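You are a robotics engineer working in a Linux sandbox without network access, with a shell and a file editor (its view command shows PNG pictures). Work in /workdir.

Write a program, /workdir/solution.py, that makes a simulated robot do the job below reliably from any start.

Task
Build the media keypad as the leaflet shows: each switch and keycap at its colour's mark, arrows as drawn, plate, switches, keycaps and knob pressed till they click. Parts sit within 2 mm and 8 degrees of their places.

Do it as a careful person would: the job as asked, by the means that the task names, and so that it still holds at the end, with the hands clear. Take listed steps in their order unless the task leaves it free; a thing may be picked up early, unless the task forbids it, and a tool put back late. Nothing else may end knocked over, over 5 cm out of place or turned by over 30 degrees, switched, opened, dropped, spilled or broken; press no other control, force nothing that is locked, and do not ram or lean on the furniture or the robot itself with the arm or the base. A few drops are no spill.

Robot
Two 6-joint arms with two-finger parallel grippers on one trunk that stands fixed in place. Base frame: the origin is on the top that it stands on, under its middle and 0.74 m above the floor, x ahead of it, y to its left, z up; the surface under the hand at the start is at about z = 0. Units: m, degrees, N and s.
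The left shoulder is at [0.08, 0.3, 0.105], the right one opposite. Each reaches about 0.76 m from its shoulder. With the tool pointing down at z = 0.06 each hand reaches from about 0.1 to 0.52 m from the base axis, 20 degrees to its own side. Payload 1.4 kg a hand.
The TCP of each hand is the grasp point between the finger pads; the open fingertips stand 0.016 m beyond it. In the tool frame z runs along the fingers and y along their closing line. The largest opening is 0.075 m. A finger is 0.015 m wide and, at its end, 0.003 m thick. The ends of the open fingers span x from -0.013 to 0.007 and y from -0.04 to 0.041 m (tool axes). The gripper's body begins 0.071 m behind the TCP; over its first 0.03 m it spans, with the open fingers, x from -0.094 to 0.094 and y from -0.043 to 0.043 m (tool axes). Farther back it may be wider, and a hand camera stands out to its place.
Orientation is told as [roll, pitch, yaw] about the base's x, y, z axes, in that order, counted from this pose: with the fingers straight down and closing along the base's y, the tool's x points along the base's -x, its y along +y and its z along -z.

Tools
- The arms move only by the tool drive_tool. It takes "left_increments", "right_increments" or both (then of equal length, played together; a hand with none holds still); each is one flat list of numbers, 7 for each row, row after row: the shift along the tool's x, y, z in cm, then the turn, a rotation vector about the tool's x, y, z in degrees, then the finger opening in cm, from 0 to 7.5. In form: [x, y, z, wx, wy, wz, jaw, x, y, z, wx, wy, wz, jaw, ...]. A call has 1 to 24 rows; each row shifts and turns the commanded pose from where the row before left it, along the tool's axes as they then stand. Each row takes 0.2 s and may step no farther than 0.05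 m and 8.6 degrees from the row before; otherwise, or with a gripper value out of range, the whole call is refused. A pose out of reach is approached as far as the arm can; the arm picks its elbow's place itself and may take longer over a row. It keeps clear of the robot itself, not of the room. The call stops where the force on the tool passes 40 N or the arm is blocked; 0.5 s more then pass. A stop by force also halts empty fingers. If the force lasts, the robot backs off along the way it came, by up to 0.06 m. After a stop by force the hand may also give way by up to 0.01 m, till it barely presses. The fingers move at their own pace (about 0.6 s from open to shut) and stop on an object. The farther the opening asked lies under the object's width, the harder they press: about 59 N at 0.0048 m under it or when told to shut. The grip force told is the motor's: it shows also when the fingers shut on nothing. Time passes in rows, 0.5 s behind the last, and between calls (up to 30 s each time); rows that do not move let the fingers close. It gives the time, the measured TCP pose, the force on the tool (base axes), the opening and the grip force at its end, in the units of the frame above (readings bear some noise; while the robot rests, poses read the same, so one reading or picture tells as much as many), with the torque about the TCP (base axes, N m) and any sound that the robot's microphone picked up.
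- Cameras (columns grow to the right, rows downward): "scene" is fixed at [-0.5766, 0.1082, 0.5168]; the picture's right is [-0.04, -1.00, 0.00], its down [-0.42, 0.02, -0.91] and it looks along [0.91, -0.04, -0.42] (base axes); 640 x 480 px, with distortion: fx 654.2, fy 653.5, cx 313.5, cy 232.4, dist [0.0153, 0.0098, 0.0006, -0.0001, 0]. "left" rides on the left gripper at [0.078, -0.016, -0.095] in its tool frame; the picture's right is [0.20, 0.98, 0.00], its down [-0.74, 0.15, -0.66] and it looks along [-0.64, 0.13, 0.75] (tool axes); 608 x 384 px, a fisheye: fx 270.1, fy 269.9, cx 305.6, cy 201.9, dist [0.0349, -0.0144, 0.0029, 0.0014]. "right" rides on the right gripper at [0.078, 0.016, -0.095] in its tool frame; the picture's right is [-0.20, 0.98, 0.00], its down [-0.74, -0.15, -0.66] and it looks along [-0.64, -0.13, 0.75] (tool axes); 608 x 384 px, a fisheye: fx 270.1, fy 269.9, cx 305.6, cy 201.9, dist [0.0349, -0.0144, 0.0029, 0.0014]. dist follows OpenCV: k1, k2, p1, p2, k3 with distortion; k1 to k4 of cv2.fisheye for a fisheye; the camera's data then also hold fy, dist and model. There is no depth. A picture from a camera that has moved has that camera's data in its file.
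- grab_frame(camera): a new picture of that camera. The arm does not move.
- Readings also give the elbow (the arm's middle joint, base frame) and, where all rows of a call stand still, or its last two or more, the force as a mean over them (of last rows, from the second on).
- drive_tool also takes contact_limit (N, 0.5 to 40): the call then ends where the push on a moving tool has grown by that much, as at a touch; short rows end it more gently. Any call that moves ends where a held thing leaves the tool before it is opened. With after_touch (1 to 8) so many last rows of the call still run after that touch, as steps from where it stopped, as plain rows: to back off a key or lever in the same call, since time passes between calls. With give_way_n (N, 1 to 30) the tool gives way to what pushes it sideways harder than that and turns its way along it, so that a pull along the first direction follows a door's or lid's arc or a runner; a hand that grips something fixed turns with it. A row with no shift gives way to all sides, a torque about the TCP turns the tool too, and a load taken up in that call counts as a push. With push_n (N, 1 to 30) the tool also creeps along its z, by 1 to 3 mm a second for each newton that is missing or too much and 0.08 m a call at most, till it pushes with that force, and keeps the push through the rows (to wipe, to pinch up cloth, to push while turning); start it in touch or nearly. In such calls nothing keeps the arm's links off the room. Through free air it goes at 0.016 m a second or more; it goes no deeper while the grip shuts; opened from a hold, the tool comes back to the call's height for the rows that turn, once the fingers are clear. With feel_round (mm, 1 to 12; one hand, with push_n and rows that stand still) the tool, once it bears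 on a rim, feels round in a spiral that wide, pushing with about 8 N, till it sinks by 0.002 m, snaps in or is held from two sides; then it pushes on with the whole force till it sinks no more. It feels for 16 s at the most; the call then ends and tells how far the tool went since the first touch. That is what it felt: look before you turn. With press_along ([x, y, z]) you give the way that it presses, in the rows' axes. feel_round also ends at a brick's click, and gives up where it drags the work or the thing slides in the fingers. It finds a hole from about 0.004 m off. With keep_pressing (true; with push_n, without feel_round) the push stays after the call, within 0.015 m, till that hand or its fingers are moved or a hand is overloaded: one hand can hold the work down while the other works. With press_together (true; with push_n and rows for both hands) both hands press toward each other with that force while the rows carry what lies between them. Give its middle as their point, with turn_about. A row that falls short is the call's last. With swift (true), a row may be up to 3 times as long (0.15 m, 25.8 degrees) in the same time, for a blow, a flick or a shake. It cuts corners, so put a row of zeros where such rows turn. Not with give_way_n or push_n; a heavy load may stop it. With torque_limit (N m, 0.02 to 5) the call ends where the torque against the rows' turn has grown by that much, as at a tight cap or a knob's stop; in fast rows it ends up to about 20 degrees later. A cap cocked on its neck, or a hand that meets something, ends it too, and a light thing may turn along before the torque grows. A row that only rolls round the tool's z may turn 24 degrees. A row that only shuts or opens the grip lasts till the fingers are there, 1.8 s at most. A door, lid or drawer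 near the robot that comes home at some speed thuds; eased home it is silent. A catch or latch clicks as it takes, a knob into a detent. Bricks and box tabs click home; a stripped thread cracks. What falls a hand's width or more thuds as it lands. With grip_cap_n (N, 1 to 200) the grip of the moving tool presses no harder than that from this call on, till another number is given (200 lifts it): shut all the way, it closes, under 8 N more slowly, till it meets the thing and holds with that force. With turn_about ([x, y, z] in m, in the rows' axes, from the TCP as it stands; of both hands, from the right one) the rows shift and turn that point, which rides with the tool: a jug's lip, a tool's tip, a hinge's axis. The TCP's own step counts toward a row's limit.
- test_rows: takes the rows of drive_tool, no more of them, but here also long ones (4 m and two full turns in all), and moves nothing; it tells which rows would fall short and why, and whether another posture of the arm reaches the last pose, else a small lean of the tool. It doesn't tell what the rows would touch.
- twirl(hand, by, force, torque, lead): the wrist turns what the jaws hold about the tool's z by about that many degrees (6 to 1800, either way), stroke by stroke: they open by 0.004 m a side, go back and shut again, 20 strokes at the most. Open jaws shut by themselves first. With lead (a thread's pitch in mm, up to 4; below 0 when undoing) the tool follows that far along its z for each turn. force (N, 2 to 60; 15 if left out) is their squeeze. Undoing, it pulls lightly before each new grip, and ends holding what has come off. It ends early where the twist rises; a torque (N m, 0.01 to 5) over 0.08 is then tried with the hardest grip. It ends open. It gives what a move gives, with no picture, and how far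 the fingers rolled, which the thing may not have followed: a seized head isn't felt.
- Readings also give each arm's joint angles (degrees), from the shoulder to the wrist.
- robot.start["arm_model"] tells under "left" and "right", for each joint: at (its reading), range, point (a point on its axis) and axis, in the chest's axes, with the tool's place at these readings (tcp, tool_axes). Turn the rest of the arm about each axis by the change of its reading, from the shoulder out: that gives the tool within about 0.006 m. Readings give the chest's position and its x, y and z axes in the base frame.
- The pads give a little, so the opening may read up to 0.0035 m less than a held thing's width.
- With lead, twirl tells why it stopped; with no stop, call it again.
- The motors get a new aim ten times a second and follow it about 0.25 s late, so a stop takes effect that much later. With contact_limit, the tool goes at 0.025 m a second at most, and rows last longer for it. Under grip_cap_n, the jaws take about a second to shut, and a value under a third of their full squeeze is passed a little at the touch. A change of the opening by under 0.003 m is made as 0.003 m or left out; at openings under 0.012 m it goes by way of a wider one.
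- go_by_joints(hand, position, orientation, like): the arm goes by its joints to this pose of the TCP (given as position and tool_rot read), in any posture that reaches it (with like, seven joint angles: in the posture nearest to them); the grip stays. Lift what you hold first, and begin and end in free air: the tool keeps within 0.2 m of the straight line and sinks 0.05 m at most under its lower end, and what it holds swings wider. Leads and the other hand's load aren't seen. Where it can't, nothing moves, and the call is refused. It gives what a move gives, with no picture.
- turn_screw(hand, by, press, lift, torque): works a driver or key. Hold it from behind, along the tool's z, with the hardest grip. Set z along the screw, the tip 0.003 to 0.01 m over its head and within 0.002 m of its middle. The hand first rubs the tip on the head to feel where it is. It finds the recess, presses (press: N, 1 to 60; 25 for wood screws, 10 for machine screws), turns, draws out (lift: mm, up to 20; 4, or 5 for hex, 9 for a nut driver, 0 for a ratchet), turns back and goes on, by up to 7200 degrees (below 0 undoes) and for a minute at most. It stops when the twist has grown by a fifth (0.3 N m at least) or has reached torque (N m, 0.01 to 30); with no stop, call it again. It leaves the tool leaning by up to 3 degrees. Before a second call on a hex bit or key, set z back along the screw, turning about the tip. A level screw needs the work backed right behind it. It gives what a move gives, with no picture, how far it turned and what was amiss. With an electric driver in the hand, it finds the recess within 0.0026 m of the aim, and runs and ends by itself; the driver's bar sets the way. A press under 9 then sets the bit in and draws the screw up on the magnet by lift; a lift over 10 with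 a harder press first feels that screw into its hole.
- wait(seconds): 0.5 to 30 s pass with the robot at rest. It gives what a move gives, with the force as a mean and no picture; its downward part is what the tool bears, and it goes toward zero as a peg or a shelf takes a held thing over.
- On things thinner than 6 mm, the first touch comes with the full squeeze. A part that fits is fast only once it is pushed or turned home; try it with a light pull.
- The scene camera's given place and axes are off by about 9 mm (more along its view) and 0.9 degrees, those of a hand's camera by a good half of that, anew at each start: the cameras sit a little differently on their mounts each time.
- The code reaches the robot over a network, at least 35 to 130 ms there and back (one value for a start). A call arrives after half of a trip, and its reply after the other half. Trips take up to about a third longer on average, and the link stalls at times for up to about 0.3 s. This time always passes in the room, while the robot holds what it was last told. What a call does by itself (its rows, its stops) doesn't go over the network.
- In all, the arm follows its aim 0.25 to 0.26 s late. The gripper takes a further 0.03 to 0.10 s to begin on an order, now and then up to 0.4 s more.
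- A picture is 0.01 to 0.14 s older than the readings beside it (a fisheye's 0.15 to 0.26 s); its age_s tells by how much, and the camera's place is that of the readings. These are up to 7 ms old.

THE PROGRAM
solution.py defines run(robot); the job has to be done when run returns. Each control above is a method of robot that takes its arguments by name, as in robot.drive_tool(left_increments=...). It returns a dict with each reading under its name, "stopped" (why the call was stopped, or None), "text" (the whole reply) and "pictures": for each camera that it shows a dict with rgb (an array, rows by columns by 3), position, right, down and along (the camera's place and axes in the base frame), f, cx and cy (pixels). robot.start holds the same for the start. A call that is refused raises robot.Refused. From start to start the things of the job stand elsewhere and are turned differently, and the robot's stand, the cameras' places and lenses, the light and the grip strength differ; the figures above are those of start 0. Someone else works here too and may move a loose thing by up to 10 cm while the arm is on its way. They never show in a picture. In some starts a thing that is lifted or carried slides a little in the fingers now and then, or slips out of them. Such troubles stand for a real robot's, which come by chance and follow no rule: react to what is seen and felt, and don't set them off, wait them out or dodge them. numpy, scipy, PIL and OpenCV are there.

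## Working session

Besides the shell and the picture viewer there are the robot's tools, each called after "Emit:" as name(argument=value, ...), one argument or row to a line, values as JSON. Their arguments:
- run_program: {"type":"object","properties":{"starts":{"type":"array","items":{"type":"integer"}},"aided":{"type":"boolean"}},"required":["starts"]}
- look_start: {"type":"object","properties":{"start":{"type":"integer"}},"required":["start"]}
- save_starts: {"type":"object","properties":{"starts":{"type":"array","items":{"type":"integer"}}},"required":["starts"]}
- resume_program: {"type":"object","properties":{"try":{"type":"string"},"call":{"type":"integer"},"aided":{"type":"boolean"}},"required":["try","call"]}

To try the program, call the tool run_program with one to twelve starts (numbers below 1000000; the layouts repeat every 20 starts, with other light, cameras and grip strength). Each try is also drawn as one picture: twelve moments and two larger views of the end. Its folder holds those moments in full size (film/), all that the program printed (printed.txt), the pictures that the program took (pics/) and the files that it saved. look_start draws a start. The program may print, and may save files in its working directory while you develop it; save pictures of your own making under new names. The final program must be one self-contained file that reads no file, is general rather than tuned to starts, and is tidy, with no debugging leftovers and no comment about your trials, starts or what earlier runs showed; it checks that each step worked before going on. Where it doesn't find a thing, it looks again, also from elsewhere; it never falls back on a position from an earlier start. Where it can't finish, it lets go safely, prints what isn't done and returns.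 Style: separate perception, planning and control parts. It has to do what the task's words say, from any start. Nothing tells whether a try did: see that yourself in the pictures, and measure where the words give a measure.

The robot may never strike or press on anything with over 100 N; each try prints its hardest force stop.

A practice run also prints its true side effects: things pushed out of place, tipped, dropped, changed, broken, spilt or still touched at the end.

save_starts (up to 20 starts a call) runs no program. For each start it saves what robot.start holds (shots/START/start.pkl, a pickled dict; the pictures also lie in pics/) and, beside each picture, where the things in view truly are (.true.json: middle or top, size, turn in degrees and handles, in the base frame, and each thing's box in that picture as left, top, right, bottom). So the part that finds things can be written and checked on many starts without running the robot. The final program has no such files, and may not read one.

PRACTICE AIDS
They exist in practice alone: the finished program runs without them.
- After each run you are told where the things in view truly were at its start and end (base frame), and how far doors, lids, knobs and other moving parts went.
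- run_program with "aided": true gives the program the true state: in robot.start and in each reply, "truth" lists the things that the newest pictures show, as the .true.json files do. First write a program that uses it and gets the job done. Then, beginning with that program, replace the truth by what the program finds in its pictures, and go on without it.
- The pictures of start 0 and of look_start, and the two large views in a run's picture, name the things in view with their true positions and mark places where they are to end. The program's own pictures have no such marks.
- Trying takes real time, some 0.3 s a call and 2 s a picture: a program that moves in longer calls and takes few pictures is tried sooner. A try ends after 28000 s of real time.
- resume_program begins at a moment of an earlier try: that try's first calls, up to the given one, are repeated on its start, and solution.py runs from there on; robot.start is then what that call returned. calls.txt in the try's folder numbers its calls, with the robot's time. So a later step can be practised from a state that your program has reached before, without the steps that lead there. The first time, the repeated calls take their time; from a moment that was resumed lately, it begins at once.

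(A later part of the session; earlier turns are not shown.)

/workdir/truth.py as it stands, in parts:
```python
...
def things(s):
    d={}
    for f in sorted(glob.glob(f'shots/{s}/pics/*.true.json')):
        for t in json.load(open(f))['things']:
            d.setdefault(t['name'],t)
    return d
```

```bash
cd /workdir; python3 - <<'E'
import pickle, numpy as np,glob
np.set_printoptions(suppress=True,linewidth=220,precision=2)
R=pickle.load(open(sorted(glob.glob('runs/*_start14/log.pkl'))[-1],'rb'))
for name in('all','wrist','j1','j2'):
  for prof in range(5):
    for s in('left','right'):
        E=np.array([r[4]-r[3] for r in R if r[:3]==(name,prof,s) and r[6]=='land']); X=np.array([r[4]-r[3] for r in R if r[:3]==(name,prof,s) and r[6]=='relax'])
        print(name,prof,s[0],'mean',E.mean(0),'sd',E.std(0),'relax',np.sqrt((X**2).mean(0)))
E
```

```text
all 0 l mean [-0.04  0.15  0.11 -0.2   0.15  0.25] sd [0.25 0.16 0.18 0.15 0.15 0.23] relax [0.15 0.07 0.06 0.12 0.02 0.06]
all 0 r mean [ 0.12  0.24  0.1  -0.13  0.17  0.29] sd [0.14 0.22 0.18 0.16 0.11 0.19] relax [0.08 0.1  0.02 0.06 0.05 0.06]
all 1 l mean [-0.07 -0.13  0.29 -0.18  0.15  0.1 ] sd [0.12 0.14 0.2  0.21 0.06 0.13] relax [0.14 0.12 0.11 0.12 0.05 0.07]
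all 1 r mean [ 0.18  0.09  0.34 -0.15  0.15  0.37] sd [0.26 0.24 0.41 0.32 0.09 0.32] relax [0.24 0.07 0.1  0.14 0.1  0.2 ]
all 2 l mean [ 0.09  0.2   0.25 -0.27  0.12  0.22] sd [0.16 0.17 0.19 0.2  0.08 0.18] relax [0.08 0.08 0.09 0.1  0.09 0.03]
all 2 r mean [0.09 0.13 0.27 0.   0.03 0.16] sd [0.23 0.26 0.22 0.2  0.11 0.24] relax [0.12 0.04 0.07 0.07 0.06 0.1 ]
all 3 l mean [ 0.15  0.23  0.41 -0.19  0.05  0.2 ] sd [0.16 0.18 0.17 0.05 0.11 0.16] relax [0.06 0.06 0.04 0.12 0.06 0.06]
all 3 r mean [ 0.13  0.29  0.36 -0.21 -0.01  0.15] sd [0.09 0.22 0.26 0.2  0.07 0.12] relax [0.14 0.04 0.02 0.04 0.09 0.13]
all 4 l mean [ 0.06  0.3   0.06 -0.21  0.15  0.11] sd [0.05 0.13 0.22 0.19 0.04 0.15] relax [0.12 0.1  0.12 0.15 0.09 0.09]
all 4 r mean [ 0.16  0.03  0.44 -0.29  0.17  0.26] sd [0.19 0.14 0.22 0.23 0.09 0.23] relax [0.05 0.12 0.07 0.04 0.05 0.05]
wrist 0 l mean [ 0.    0.02  0.01 -0.09  0.02  0.17] sd [0.08 0.08 0.09 0.19 0.12 0.16] relax [0.09 0.02 0.11 0.06 0.13 0.09]
wrist 0 r mean [-0.03 -0.   -0.02  0.07  0.18  0.2 ] sd [0.1  0.07 0.07 0.22 0.07 0.11] relax [0.04 0.08 0.07 0.14 0.06 0.1 ]
wrist 1 l mean [ 0.08  0.02 -0.02 -0.18 -0.01  0.28] sd [0.11 0.04 0.07 0.21 0.13 0.11] relax [0.07 0.07 0.12 0.12 0.05 0.03]
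wrist 1 r mean [ 0.01  0.01  0.   -0.1   0.08  0.16] sd [0.11 0.07 0.06 0.18 0.11 0.12] relax [0.06 0.03 0.03 0.07 0.08 0.08]
wrist 2 l mean [-0.01  0.02 -0.02 -0.09  0.04  0.1 ] sd [0.12 0.05 0.1  0.23 0.12 0.2 ] relax [0.04 0.04 0.07 0.07 0.1  0.07]
wrist 2 r mean [ 0.02 -0.01  0.02  0.02  0.11  0.1 ] sd [0.07 0.07 0.05 0.22 0.09 0.17] relax [0.07 0.07 0.05 0.12 0.07 0.13]
wrist 3 l mean [-0.    0.02 -0.04 -0.01  0.09  0.03] sd [0.05 0.06 0.12 0.15 0.09 0.15] relax [0.05 0.05 0.04 0.13 0.07 0.05]
wrist 3 r mean [ 0.02 -0.   -0.   -0.01 -0.01  0.12] sd [0.05 0.05 0.06 0.12 0.04 0.09] relax [0.06 0.04 0.04 0.04 0.08 0.1 ]
wrist 4 l mean [-0.04  0.03 -0.04 -0.31  0.13  0.03] sd [0.09 0.07 0.08 0.18 0.07 0.16] relax [0.06 0.01 0.04 0.03 0.09 0.1 ]
wrist 4 r mean [ 0.02  0.02 -0.03 -0.12  0.08  0.18] sd [0.11 0.03 0.05 0.24 0.08 0.13] relax [0.09 0.06 0.06 0.12 0.11 0.1 ]
j1 0 l mean [-0.11  0.   -0.07  0.04  0.   -0.03] sd [0.08 0.05 0.13 0.08 0.01 0.07] relax [0.05 0.02 0.04 0.04 0.01 0.07]
j1 0 r mean [-0.15 -0.03  0.03  0.01 -0.01 -0.05] sd [0.16 0.07 0.06 0.12 0.02 0.06] relax [0.15 0.04 0.07 0.2  0.04 0.07]
j1 1 l mean [ 0.06 -0.    0.09 -0.15  0.01  0.05] sd [0.09 0.07 0.15 0.21 0.01 0.06] relax [0.08 0.03 0.05 0.02 0.   0.04]
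j1 1 r mean [-0.07 -0.01 -0.    0.02  0.01  0.01] sd [0.13 0.03 0.02 0.06 0.02 0.09] relax [0.14 0.03 0.02 0.02 0.   0.06]
j1 2 l mean [ 0.14  0.02 -0.04  0.02  0.    0.08] sd [0.07 0.01 0.07 0.1  0.05 0.08] relax [0.03 0.02 0.05 0.06 0.05 0.03]
j1 2 r mean [ 0.03 -0.01 -0.03  0.06 -0.02  0.03] sd [0.13 0.04 0.06 0.08 0.03 0.06] relax [0.07 0.06 0.05 0.18 0.05 0.06]
j1 3 l mean [ 0.09  0.01 -0.03 -0.01  0.01  0.12] sd [0.06 0.07 0.08 0.05 0.01 0.09] relax [0.12 0.06 0.15 0.1  0.   0.06]
j1 3 r mean [ 0.   -0.01 -0.02 -0.01  0.    0.02] sd [0.13 0.03 0.06 0.06 0.04 0.08] relax [0.05 0.02 0.02 0.   0.   0.03]
j1 4 l mean [ 0.18  0.   -0.04 -0.01  0.07  0.13] sd [0.13 0.02 0.08 0.07 0.09 0.1 ] relax [0.04 0.02 0.06 0.05 0.05 0.04]
j1 4 r mean [ 0.13  0.01 -0.    0.   -0.01 -0.01] sd [0.12 0.05 0.05 0.04 0.02 0.05] relax [0.12 0.02 0.03 0.02 0.   0.06]
j2 0 l mean [ 0.15  0.43 -0.2   0.18  0.1   0.08] sd [0.07 0.21 0.15 0.16 0.06 0.05] relax [0.08 0.2  0.29 0.31 0.08 0.08]
j2 0 r mean [-0.03  0.26 -0.03 -0.05  0.   -0.01] sd [0.12 0.15 0.07 0.1  0.03 0.08] relax [0.07 0.09 0.03 0.05 0.04 0.07]
j2 1 l mean [ 0.09  0.28 -0.23  0.19  0.03  0.04] sd [0.17 0.26 0.35 0.26 0.08 0.14] relax [0.04 0.13 0.17 0.27 0.05 0.08]
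j2 1 r mean [-0.03  0.19 -0.09  0.05 -0.02 -0.02] sd [0.1  0.17 0.09 0.1  0.04 0.06] relax [0.06 0.09 0.09 0.05 0.08 0.05]
j2 2 l mean [ 0.09  0.53 -0.26  0.09  0.02  0.06] sd [0.12 0.19 0.13 0.13 0.08 0.08] relax [0.03 0.1  0.19 0.14 0.05 0.03]
j2 2 r mean [-0.04  0.47 -0.03 -0.07 -0.04 -0.03] sd [0.04 0.16 0.09 0.09 0.05 0.04] relax [0.12 0.08 0.06 0.09 0.07 0.02]
j2 3 l mean [ 0.03  0.6  -0.31  0.31  0.04  0.05] sd [0.04 0.13 0.2  0.13 0.04 0.06] relax [0.07 0.03 0.05 0.17 0.02 0.07]
j2 3 r mean [ 0.05  0.27 -0.01 -0.11 -0.01  0.07] sd [0.08 0.18 0.08 0.08 0.04 0.1 ] relax [0.05 0.04 0.03 0.07 0.01 0.02]
j2 4 l mean [ 0.16  0.83 -0.49  0.35  0.06  0.04] sd [0.11 0.09 0.21 0.23 0.06 0.06] relax [0.05 0.22 0.41 0.22 0.01 0.05]
j2 4 r mean [ 0.    0.36  0.03 -0.21 -0.01  0.02] sd [0.08 0.14 0.04 0.1  0.03 0.06] relax [0.06 0.15 0.08 0.1  0.04 0.02]
```

```bash
cd /workdir; ls; cat dev/kin.py; cat dev/geo.py; cat dev/base1.py
```

```text
dev
pics
runs
shots
solution.py
start0
truth.py
v
import numpy as np
from scipy.spatial.transform import Rotation as Rot
R0=np.diag([-1.,1.,-1.])
def rot(rpy): return Rot.from_euler('xyz',rpy,degrees=True).as_matrix()@R0
def rpy(R): return Rot.from_matrix(R@R0).as_euler('xyz',degrees=True)
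def _r(ax,d):
    c,s=np.cos(np.radians(d)),np.sin(np.radians(d))
    return np.array([[1,0,0],[0,c,-s],[0,s,c]] if ax==0 else [[c,0,s],[0,1,0],[-s,0,c]] if ax==1 else [[c,-s,0],[s,c,0],[0,0,1]])
K=dict(sh=20.,z=105.,L1=264.,L2=252.25,bend=13.77,L3=74.5,tx=44.,tz=165.9)
def fk(q,side,K=K,frames=False):
    s=1 if side=='right' else -1
    R=_r(2,s*q[0]); p0=np.array([60.,-s*300,0]); p1=p0+R@[K['sh'],0,K['z']]; R1=R
    R=R@_r(1,q[1]); p2=p1+R@[0,0,K['L1']]
    R=R@_r(1,q[2]); p3=p2+R@_r(1,-K['bend'])@[0,0,K['L2']]
    R=R@_r(1,q[3]); p4=p3+R@[0,0,K['L3']]; R4=R
    R=R@_r(0,s*(q[4]-90)); R5=R; R=R@_r(2,s*q[5])
    T=np.eye(4); T[:3,:3]=R; T[:3,3]=p4+R@[K['tx'],0,K['tz']]
    if frames: return T,[p0,p1,p2,p3,p4,p4],[np.array([0,0,s*1.]),R1[:,1],R1[:,1],R1[:,1],s*R4[:,0],s*R5[:,2]]
    return T
LO=np.array([-148,-88,2,-88,2,-118.]); HI=np.array([173,118,175,88,178,118.])
def ik(p,R,side):
    s=1 if side=='right' else -1
    W=np.asarray(p)-R@[K['tx'],0,K['tz']]-[60,-s*300,K['z']]
    az=np.degrees(np.arctan2(W[1],W[0])); Ra=_r(2,-az)@R; z=Ra[:,2]
    phi=np.degrees(np.arctan2(z[0],z[2]))%360
    r=np.hypot(W[0],W[1])-K['sh']-K['L3']*np.sin(np.radians(phi)); h=W[2]-K['L3']*np.cos(np.radians(phi))
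    d=np.hypot(r,h); c=(d*d-K['L1']**2-K['L2']**2)/(2*K['L1']*K['L2'])
    if abs(c)>1: return None
    e=np.arccos(c); q2=np.degrees(np.arctan2(r,h)-np.arctan2(K['L2']*np.sin(e),K['L1']+K['L2']*np.cos(e)))
    q3=np.degrees(e)+K['bend']; q4=phi-q2-q3
    a=-np.degrees(np.arcsin(z[1])); M=_r(0,-a)@_r(1,-phi)@Ra
    return np.array([s*az,q2,q3,q4,90+s*a,s*np.degrees(np.arctan2(M[1,0],M[0,0]))])
def margin(p,R,side):
    q=ik(p,R,side)
    return -99 if q is None else min((q-LO).min(),(HI-q).min())
def q6(d,side): return np.delete(np.array(d[side+'_joint angles']),2)
import json, pickle, numpy as np, cv2
from scipy.spatial.transform import Rotation as Rot
from scipy.optimize import least_squares
def T_(R=None,p=None):
    T=np.eye(4)
    if R is not None: T[:3,:3]=R
    if p is not None: T[:3,3]=p
    return T
def inv(T): return T_(T[:3,:3].T,-T[:3,:3].T@T[:3,3])
def ap(T,P): return np.asarray(P,float)@T[:3,:3].T+T[:3,3]
def ex(v): return T_(Rot.from_rotvec(v[3:6]).as_matrix(),v[:3])
def lg(T): return np.r_[T[:3,3],Rot.from_matrix(T[:3,:3]).as_rotvec()]
def Rz(d): return Rot.from_euler('z',d,degrees=True).as_matrix()
class Pic:
    def __init__(s,d,rgb=None):
        if isinstance(d,str):
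            rgb=cv2.imread(d)[:,:,::-1]; d=json.load(open(d[:-4]+'.json'))
        s.rgb=np.ascontiguousarray(d['rgb'] if rgb is None else rgb)
        s.f=np.array([d['f'],d['fy']]); s.c=np.array([d['cx'],d['cy']]); s.k=np.array(d['dist']); s.fish=d['model']=='fisheye'
        R=np.array([d['right'],d['down'],d['along']]).T; U,_,V=np.linalg.svd(R)
        s.T=T_(U@V,np.array(d['position'])*1000)
    def proj(s,P):
        P=np.asarray(P,float); k=s.k
        r=np.hypot(P[...,0],P[...,1])+1e-12; t=np.arctan2(r,P[...,2]); t2=t*t
        td=t*(1+t2*(k[0]+t2*(k[1]+t2*(k[2]+t2*k[3]))))
        return P[...,:2]*(td/r)[...,None]*s.f+s.c
    def ray(s,uv):
        m=(np.asarray(uv,float)-s.c)/s.f; td=np.hypot(m[...,0],m[...,1])+1e-12; t=td.copy(); k=s.k
        for _ in range(8):
            t2=t*t; t=td/(1+t2*(k[0]+t2*(k[1]+t2*(k[2]+t2*k[3]))))
        return np.concatenate([m*(np.sin(t)/td)[...,None],np.cos(t)[...,None]],-1)
    def ortho(s,Tco,xr,yr,z,res):
        xs=np.arange(xr[0],xr[1],res); ys=np.arange(yr[1],yr[0],-res)
        X,Y=np.meshgrid(xs,ys); uv=s.proj(ap(Tco,np.stack([X,Y,np.full_like(X,z)],-1))).astype(np.float32)
        return cv2.remap(s.rgb,uv[...,0],uv[...,1],cv2.INTER_CUBIC)
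def pnp(pic,P,uv,T0):
    r=least_squares(lambda v:(pic.proj(ap(T0@ex(v),P))-uv).ravel(),np.zeros(6),x_scale=[1,1,1,.01,.01,.01])
    return T0@ex(r.x), r.fun
def unflip(uv): return np.array([607,383])-np.array(uv,float)
def grid(im,xr,yr,res,step=10):
    im=im.copy()
    for x in np.arange(np.ceil(xr[0]/step)*step,xr[1],step):
        u=int(round((x-xr[0])/res)); cv2.line(im,(u,0),(u,8),(255,255,0),1); cv2.putText(im,'%d'%x,(u+2,18),0,0.35,(255,255,0),1)
    for y in np.arange(np.ceil(yr[0]/step)*step,yr[1],step):
        v=int(round((yr[1]-y)/res)); cv2.line(im,(0,v),(8,v),(255,255,0),1); cv2.putText(im,'%d'%y,(10,v+3),0,0.35,(255,255,0),1)
    return im
import pickle, time, os
LOG=[]
class Arm:
    def __init__(s,robot,side):
        s.r=robot; s.side=side; s.upd(robot.start); s.cp=s.p.copy(); s.cR=s.R.copy(); s.jaw=7.5; s.verbose=True
    def upd(s,d):
        s.last={k:v for k,v in d.items() if k!='pictures'}
        s.p=np.array(d[s.side+'_position'])*1000; s.R=rot(d[s.side+'_tool_rot'])
    def rows(s,p,R,step=40,astep=8.0,n=None):
        dp=p-s.cp; rv=Rot.from_matrix(s.cR.T@R).as_rotvec()
        if n is None: n=max(1,int(np.ceil(max(np.linalg.norm(dp)/step,np.degrees(np.linalg.norm(rv))/astep))))
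        out=[];Rc=s.cR
        for i in range(n):
            out.append(list(Rc.T@dp/n/10)+list(np.degrees(rv)/n)+[s.jaw])
            Rc=Rc@Rot.from_rotvec(rv/n).as_matrix()
        s.cp=np.array(p,float); s.cR=R.copy()
        return out
    def still(s,n=1): return [[0]*6+[s.jaw]]*n
    def drive(s,rows,**kw):
        for i in range(0,len(rows),24):
            flat=[float(v) for r in rows[i:i+24] for v in r]
            d=s.r.drive_tool(**{s.side+'_increments':flat},**kw); s.upd(d)
            if d['stopped']: print('STOP',d['stopped']); break
        extra=[l for l in d['text'].split('\n') if not l.startswith(('time','left_','right_','chest','left joints','right joints'))]
        if extra: print('  TEXT',extra)
        if s.verbose: print(s.side[0],'t',d['time'],'cmd',np.round(s.cp,1),np.round(rpy(s.cR),1),'err',np.round((s.p-s.cp),1),np.round(np.degrees(Rot.from_matrix(s.R@s.cR.T).as_rotvec()),1),'F',d[s.side+'_contact_force'],'w',d[s.side+'_grip_width'],d[s.side+'_gripper_force'])
        return d
    def path_ok(s,p,R,m=3):
        rv=Rot.from_matrix(s.cR.T@R).as_rotvec()
        return all(margin(s.cp+(p-s.cp)*t,s.cR@Rot.from_rotvec(rv*t).as_matrix(),s.side)>m for t in np.linspace(0.1,1,12))
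    def move(s,p,R=None,step=40,rest=0,**kw):
        return s.drive(s.rows(np.array(p,float),s.cR if R is None else R,step)+s.still(rest),**kw)
    def snap(s,tag='',cam=None):
        d=s.r.grab_frame(camera=cam or s.side)
        LOG.append(dict(tag=tag,side=cam or s.side,pic=d['pictures'][cam or s.side],truth=d.get('truth'),read=s.last,cp=s.cp.copy(),cR=s.cR.copy())); return d
def save():
    pickle.dump(LOG,open('log.pkl','wb'))
def truth(d):
    return {x['name']:x for x in d['truth']}
```

```bash
cd /workdir; cat dev/fit0.py; cat truth.py; cat dev/mont.py dev/crop.py; ls runs; ls runs/003_start14/pics
```

```text
from geo import *
from kin import *
np.set_printoptions(suppress=True,linewidth=200,precision=2)
PL=dict(L=89,W=26,x0=-64,pitch=23,xe=58,win=7.25,my=-19,mw=7.03,mh=3.02,px=81,py=15,pr=2.85,n0=34,n1=46,ny=15,wy=0,mx=0,px2=81)
def seg(a,b,step=2.5,trim=1.0):
    a=np.array(a,float); b=np.array(b,float); L=np.linalg.norm(b-a); d=(b-a)/L
    n=max(2,int(round(step))) if step>0 else 0
    t=np.linspace(trim,L-trim,n); return a+t[:,None]*d, np.tile(d,(n,1))
def rect(x0,x1,y0,y1,z,nx,ny,trim=1.3):
    c=[(x0,y0,z),(x1,y0,z),(x1,y1,z),(x0,y1,z)]
    S=[seg(c[i],c[(i+1)%4],(nx,ny)[i%2],trim) for i in range(4)]
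    return np.vstack([s[0] for s in S]),np.vstack([s[1] for s in S])
def circ(x,y,r,z,n):
    a=np.arange(n)*2*np.pi/n
    return np.c_[x+r*np.cos(a),y+r*np.sin(a),np.full(n,z)],np.c_[-np.sin(a),np.cos(a),np.zeros(n)]
def plate(g=PL):
    # edges run with the white face on their left; kind 0 painted, 1 solid
    E=[]
    def add(pd,kind,rev=False): E.append((pd[0],-pd[1] if rev else pd[1],np.full(len(pd[0]),kind)))
    L,W=g['L'],g['W']
    add(seg((-L,-W,0),(L,-W,0),40,6),1); add(seg((L,-W,0),(L,W,0),12,6),1); add(seg((-L,W,0),(-L,-W,0),12,6),1)
    add(seg((L-4,W,0),(g['n1'],W,0),9,2),1); add(seg((g['n0'],W,0),(-L+4,W,0),28,2),1)
    add(seg((g['n1'],W,0),(g['n1'],g['ny'],0),3,2),1); add(seg((g['n1'],g['ny'],0),(g['n0'],g['ny'],0),3,2),1); add(seg((g['n0'],g['ny'],0),(g['n0'],W,0),3,2),1)
    for i in range(6):
        x=g['x0']+i*g['pitch'] if i<5 else g['xe']; w=g['win']
        add(rect(x-w,x+w,g['wy']-w,g['wy']+w,0,5,5,2),1,True)
        if i<5: add(rect(x+g['mx']-g['mw'],x+g['mx']+g['mw'],g['my']-g['mh'],g['my']+g['mh'],0,6,2,2),0,True)
    for x,y in((-g['px'],g['py']),(-g['px'],-g['py']),(g['px2'],0)): add(circ(x,y,g['pr'],0,12),1,True)
    return [np.concatenate([e[i] for e in E]) for i in range(3)]
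def finger_mask(pic):
    return None
def measure(pic,chan,T,M,rng,sub=None):
    P,D,kind=M
    out=np.cross(D,[0,0,1.]); eye=inv(T)[:3,3]; v=eye-P; v/=np.linalg.norm(v,axis=1)[:,None]
    ok=(kind==0)|((out*v).sum(1)<0.02)
    uv=pic.proj(ap(T,P)); t=pic.proj(ap(T,P+0.1*D))-uv; t/=np.linalg.norm(t,axis=1)[:,None]
    n=np.c_[-t[:,1],t[:,0]]; o=pic.proj(ap(T,P+0.1*out))-uv; n*=np.sign((n*o).sum(1))[:,None]
    s=np.arange(-rng-1,rng+1.01,0.25)
    prof=0
    for k in(-1,0,1):
        q=(uv[:,None]+s[None,:,None]*n[:,None]+k*t[:,None]*0.8).astype(np.float32)
        prof=prof+cv2.remap(chan,q[...,0],q[...,1],cv2.INTER_CUBIC)/3
    g=(prof[:,:-6]-prof[:,6:]); sc=s[3:-3]
    j=np.argmax(g*np.exp(-0.5*(sc/(rng*1.2))**2),1); j=np.clip(j,2,len(sc)-3); i=np.arange(len(j))
    a,b,c=g[i,j-2],g[i,j],g[i,j+2]; den=a-2*b+c
    off=sc[j]+np.clip(0.5*(a-c)/np.where(den<-1e-6,den,-1e-6),-1,1)*0.5
    ok&=(b>12)&(b>=a)&(b>=c)&(uv[:,0]>3)&(uv[:,0]<604)&(uv[:,1]>3)&(uv[:,1]<380)&(np.hypot(*(uv-pic.c).T)<290)
    return ok,uv+off[:,None]*n,n,b
def refine(pic,T,M,ranges=(6,4,3,2,1.5,1.5)):
    chan=pic.rgb.astype(np.float32).mean(2); bias=0
    for rng in ranges:
        ok,q,n,b=measure(pic,chan,T,M,rng)
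        f=lambda v:((pic.proj(ap(T@ex(v),M[0][ok]))-q[ok])*n[ok]).sum(1)+v[6]*(rng<2.5)
        r=least_squares(f,np.zeros(7),x_scale=[1,1,1,.01,.01,.01,1],loss='cauchy',f_scale=max(0.2,rng/6),max_nfev=10)
        T=T@ex(r.x)
    return T,(ok,q,n,r.fun,r.x[6])
def coarse(pic,T,M,R=36):
    P,D,kind=M; chan=cv2.GaussianBlur(np.log(pic.rgb.astype(np.float32).mean(2)+20),(0,0),1.5)
    gx=cv2.Sobel(chan,cv2.CV_32F,1,0); gy=cv2.Sobel(chan,cv2.CV_32F,0,1); m=np.hypot(gx,gy)+0.3; gx=np.pad(gx/m,400); gy=np.pad(gy/m,400)
    best=(-9,)
    for yaw in(-6,-3,0,3,6):
      for sc in(0.95,1,1.05):
        T1=T@T_(Rz(yaw)); T1[:3,3]*=sc
        uv=pic.proj(ap(T1,P)); t=pic.proj(ap(T1,P+0.1*D))-uv; t/=np.linalg.norm(t,axis=1)[:,None]; n=np.c_[-t[:,1],t[:,0]]
        u=np.clip(np.round(uv).astype(int),-300,[900,680])+400; S=0
        for (x,y),(a,b) in zip(u[::2],n[::2]): S=S-a*gx[y-R:y+R+1:2,x-R:x+R+1:2]-b*gy[y-R:y+R+1:2,x-R:x+R+1:2]
        j=np.unravel_index(S.argmax(),S.shape)
        if S.max()>best[0]: best=(S.max(),T1,uv+np.array([j[1],j[0]])*2-R)
    return pnp(pic,P[::5],best[2][::5],best[1])[0]
def draw(pic,T,M,info=None,s=2):
    im=cv2.resize(pic.rgb[:,:,::-1],None,fx=s,fy=s,interpolation=cv2.INTER_CUBIC); uv=(pic.proj(ap(T,M[0]))+.5)*s-.5
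    for i,p in enumerate(uv): cv2.circle(im,tuple(np.round(p).astype(int)),1,(0,255,0) if info is None or info[0][i] else (0,0,255),-1)
    return im
import json,glob
def things(s):
    d={}
    for f in sorted(glob.glob(f'shots/{s}/pics/*.true.json')):
        for t in json.load(open(f))['things']:
            d.setdefault(t['name'],t)
    return d
import sys, cv2, numpy as np
def mont(files,out,cols=2,scale=1.0,flip=True):
    ims=[]
    for f in files:
        im=cv2.imread(f) if isinstance(f,str) else f
        if flip: im=im[::-1,::-1].copy()
        if scale!=1: im=cv2.resize(im,None,fx=scale,fy=scale,interpolation=cv2.INTER_CUBIC)
        if isinstance(f,str): cv2.putText(im,f.split('/')[-1][:-4],(3,14),0,0.5,(0,255,255),1)
        ims.append(im)
    h=max(i.shape[0] for i in ims); w=max(i.shape[1] for i in ims)
    ims=[np.pad(i,((0,h-i.shape[0]),(0,w-i.shape[1]),(0,0))) for i in ims]
    while len(ims)%cols: ims.append(np.zeros_like(ims[0]))
    cv2.imwrite(out,np.vstack([np.hstack(ims[i:i+cols]) for i in range(0,len(ims),cols)]))
if __name__=='__main__':
    mont(sys.argv[4:],sys.argv[1],int(sys.argv[2]),float(sys.argv[3]))
import cv2, numpy as np
def crop(f,cx,cy,w,h,s,flip=True,gamma=1.0):
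    im=cv2.imread(f) if isinstance(f,str) else f
    if flip: im=im[::-1,::-1]
    im=np.pad(im,((200,200),(200,200),(0,0)))
    c=im[int(cy-h/2)+200:int(cy+h/2)+200,int(cx-w/2)+200:int(cx+w/2)+200]
    if gamma!=1: c=(255*(c/255.)**gamma).astype(np.uint8)
    return cv2.resize(c,None,fx=s,fy=s,interpolation=cv2.INTER_CUBIC)
002_start14
003_start14
004_start10
004_start14
004_start5
005_start14
006_start13
006_start18
007_start14
000_left.json
000_left.png
000_right.json
000_right.png
000_scene.json
000_scene.png
002_left.json
002_left.png
006_left.json
006_left.png
009_left.json
009_left.png
011_left.json
011_left.png
014_left.json
014_left.png
017_left.json
017_left.png
019_left.json
019_left.png
022_left.json
022_left.png
025_left.json
025_left.png
027_left.json
027_left.png
031_left.json
031_left.png
033_left.json
033_left.png
035_left.json
035_left.png
039_right.json
039_right.png
041_right.json
041_right.png
043_right.json
043_right.png
046_right.json
046_right.png
049_right.json
049_right.png
054_right.json
054_right.png
058_right.json
058_right.png
063_right.json
063_right.png
068_right.json
068_right.png
072_right.json
072_right.png
077_right.json
077_right.png
```

View /workdir/start0/pics/000_scene.png

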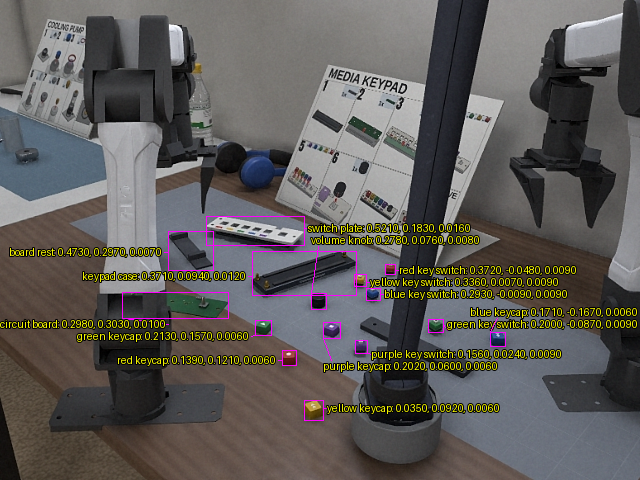

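```bash
cd /workdir; python dev/mont.py v/a.png 3 0.8 runs/003_start14/pics/0{02,06,09,11,14,17,19,22,25,27,31,33}_left.png; python dev/mont.py v/b.png 3 0.8 runs/003_start14/pics/035_left.png runs/003_start14/pics/0{39,41,43,46,49,54,58,63,68,72,77}_right.png; python - <<'E'
from truth import things
for k,t in things(0).items(): print(k,t)
E
```

```text
keypad case {'name': 'keypad case', 'centre': [0.371, 0.094, 0.012], 'size': [0.176, 0.046, 0.024], 'yaw': -58.0, 'tilt': 0, 'foot_top_z': [0.0, 0.024], 'box': [23, -39, 196, 122]}
circuit board {'name': 'circuit board', 'centre': [0.298, 0.303, 0.01], 'size': [0.176, 0.048, 0.02], 'yaw': -109.0, 'tilt': 0, 'foot_top_z': [0.0, 0.02], 'box': [219, -91, 470, 94]}
switch plate {'name': 'switch plate', 'centre': [0.521, 0.183, 0.016], 'size': [0.178, 0.052, 0.005], 'yaw': -116.0, 'tilt': 0, 'foot_top_z': [0.014, 0.019], 'box': [100, 135, 258, 260]}
red key switch {'name': 'red key switch', 'centre': [0.372, -0.048, 0.009], 'size': [0.016, 0.016, 0.019], 'yaw': 75.0, 'tilt': 0, 'foot_top_z': [0.0, 0.019]}
yellow key switch {'name': 'yellow key switch', 'centre': [0.336, 0.007, 0.009], 'size': [0.016, 0.016, 0.019], 'yaw': -16.0, 'tilt': 0, 'foot_top_z': [0.0, 0.019], 'box': [19, 0, 45, 34]}
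green key switch {'name': 'green key switch', 'centre': [0.2, -0.087, 0.009], 'size': [0.016, 0.016, 0.019], 'yaw': -148.0, 'tilt': 0, 'foot_top_z': [0.0, 0.019]}
blue key switch {'name': 'blue key switch', 'centre': [0.293, -0.009, 0.009], 'size': [0.016, 0.016, 0.019], 'yaw': -56.0, 'tilt': 0, 'foot_top_z': [0.0, 0.019]}
purple key switch {'name': 'purple key switch', 'centre': [0.156, 0.024, 0.009], 'size': [0.016, 0.016, 0.019], 'yaw': 88.0, 'tilt': 0, 'foot_top_z': [0.0, 0.019]}
red keycap {'name': 'red keycap', 'centre': [0.139, 0.121, 0.006], 'size': [0.018, 0.018, 0.012], 'yaw': -179.0, 'tilt': 0, 'foot_top_z': [0.0, 0.012]}
yellow keycap {'name': 'yellow keycap', 'centre': [0.035, 0.092, 0.006], 'size': [0.018, 0.018, 0.012], 'yaw': -155.0, 'tilt': 0, 'foot_top_z': [0.0, 0.012]}
green keycap {'name': 'green keycap', 'centre': [0.213, 0.157, 0.006], 'size': [0.018, 0.018, 0.012], 'yaw': -26.0, 'tilt': 0, 'foot_top_z': [0.0, 0.012]}
blue keycap {'name': 'blue keycap', 'centre': [0.171, -0.167, 0.006], 'size': [0.018, 0.018, 0.012], 'yaw': 175.0, 'tilt': 0, 'foot_top_z': [0.0, 0.012]}
purple keycap {'name': 'purple keycap', 'centre': [0.202, 0.06, 0.006], 'size': [0.018, 0.018, 0.012], 'yaw': -126.0, 'tilt': 0, 'foot_top_z': [0.0, 0.012]}
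volume knob {'name': 'volume knob', 'centre': [0.278, 0.076, 0.008], 'size': [0.022, 0.022, 0.016], 'yaw': -132.0, 'tilt': 0, 'foot_top_z': [0.0, 0.016], 'box': [50, -73, 109, -21]}
board rest {'name': 'board rest', 'centre': [0.473, 0.297, 0.007], 'size': [0.15, 0.03, 0.014], 'yaw': -153.0, 'tilt': 0, 'foot_top_z': [0.0, 0.014], 'box': [251, 107, 322, 241]}
computer mouse {'name': 'computer mouse', 'centre': [0.272, -0.421, 0.019], 'size': [0.063, 0.112, 0.038], 'yaw': -120.0, 'tilt': 0, 'foot_top_z': [0.0, 0.038]}
```

View /workdir/v/a.png

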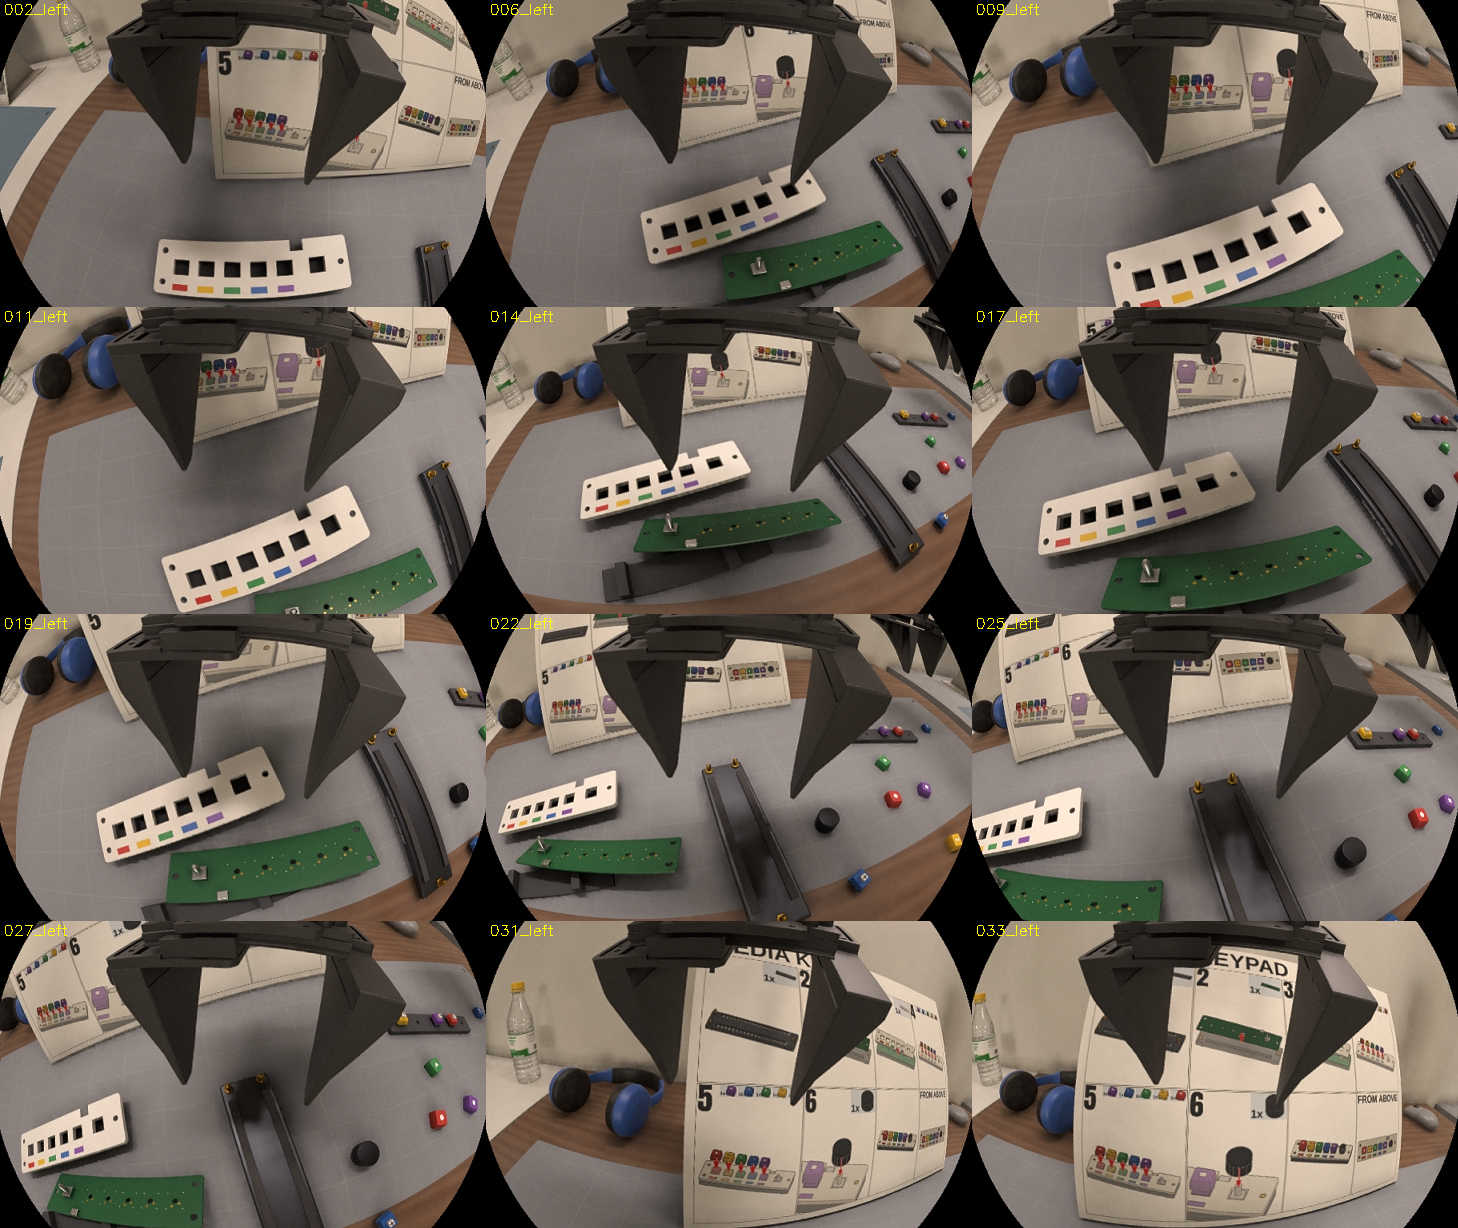

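View /workdir/v/b.png

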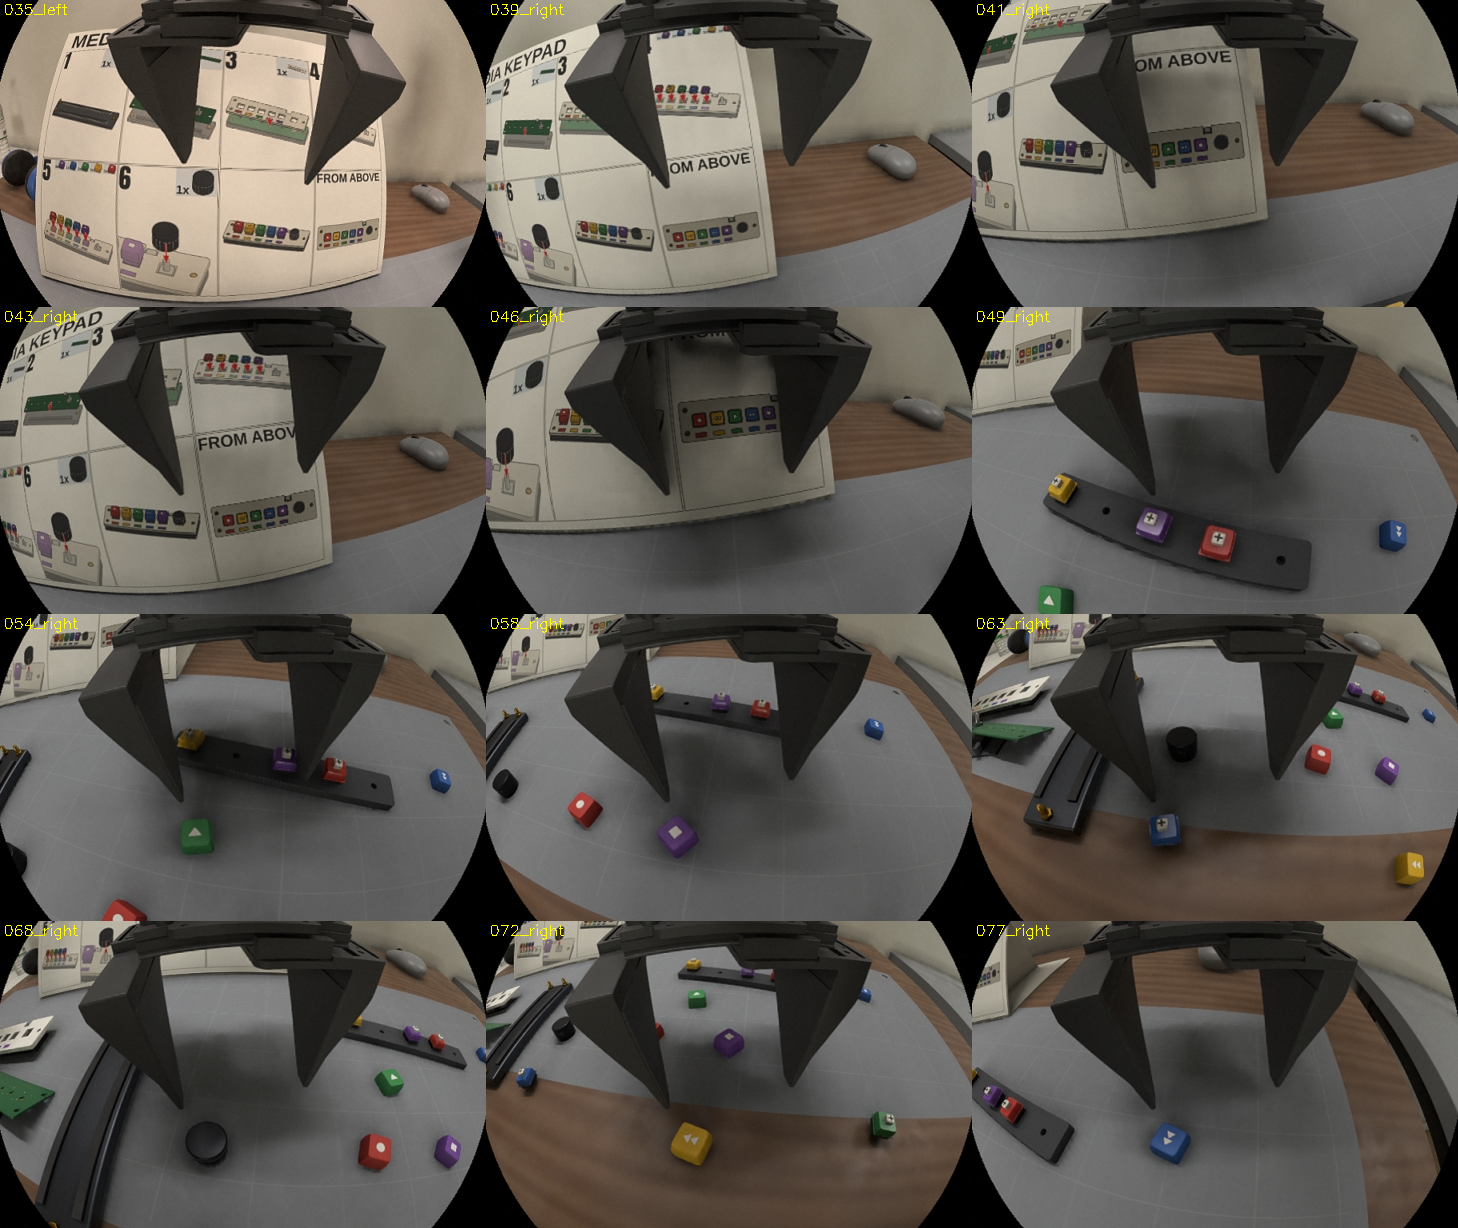

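```bash
cd /workdir/dev; cat > f1.py <<'E'
from geo import *
import pickle
L=pickle.load(open('../runs/004_start5/log.pkl','rb'))
J=[e for e in L if e['tag']=='jaw']
for e in J: print(e['side'],e['read'][e['side']+'_grip_width'])
def big(e,s=4,box=(110,520,130,384)):
    im=e['pic']['rgb'][box[2]:box[3],box[0]:box[1],::-1]
    im=(255*np.clip(im/160.,0,1)**0.55).astype(np.uint8)
    im=cv2.resize(im,None,fx=s,fy=s,interpolation=cv2.INTER_CUBIC)
    for u in range(box[0]+10,box[1],20): cv2.putText(im,str(u),(int((u-box[0]+.5)*s),12),0,.4,(0,255,255),1); cv2.line(im,(int((u-box[0]+.5)*s),0),(int((u-box[0]+.5)*s),20),(0,255,255))
    for v in range(box[2]+10,box[3],20): cv2.putText(im,str(v),(0,int((v-box[2]+.5)*s)),0,.4,(0,255,255),1); cv2.line(im,(0,int((v-box[2]+.5)*s)),(20,int((v-box[2]+.5)*s)),(0,255,255))
    return im
cv2.imwrite('../v/a.png',big(J[7])); cv2.imwrite('../v/b.png',big(J[4]))
E
python f1.py
```

```text
left 0.0599
left 0.05
left 0.04
left 0.0301
left 0.02
left 0.0101
left 0.0
left 0.0749
right 0.0599
right 0.05
right 0.04
right 0.0301
right 0.02
right 0.0101
right 0.0
right 0.0751
```

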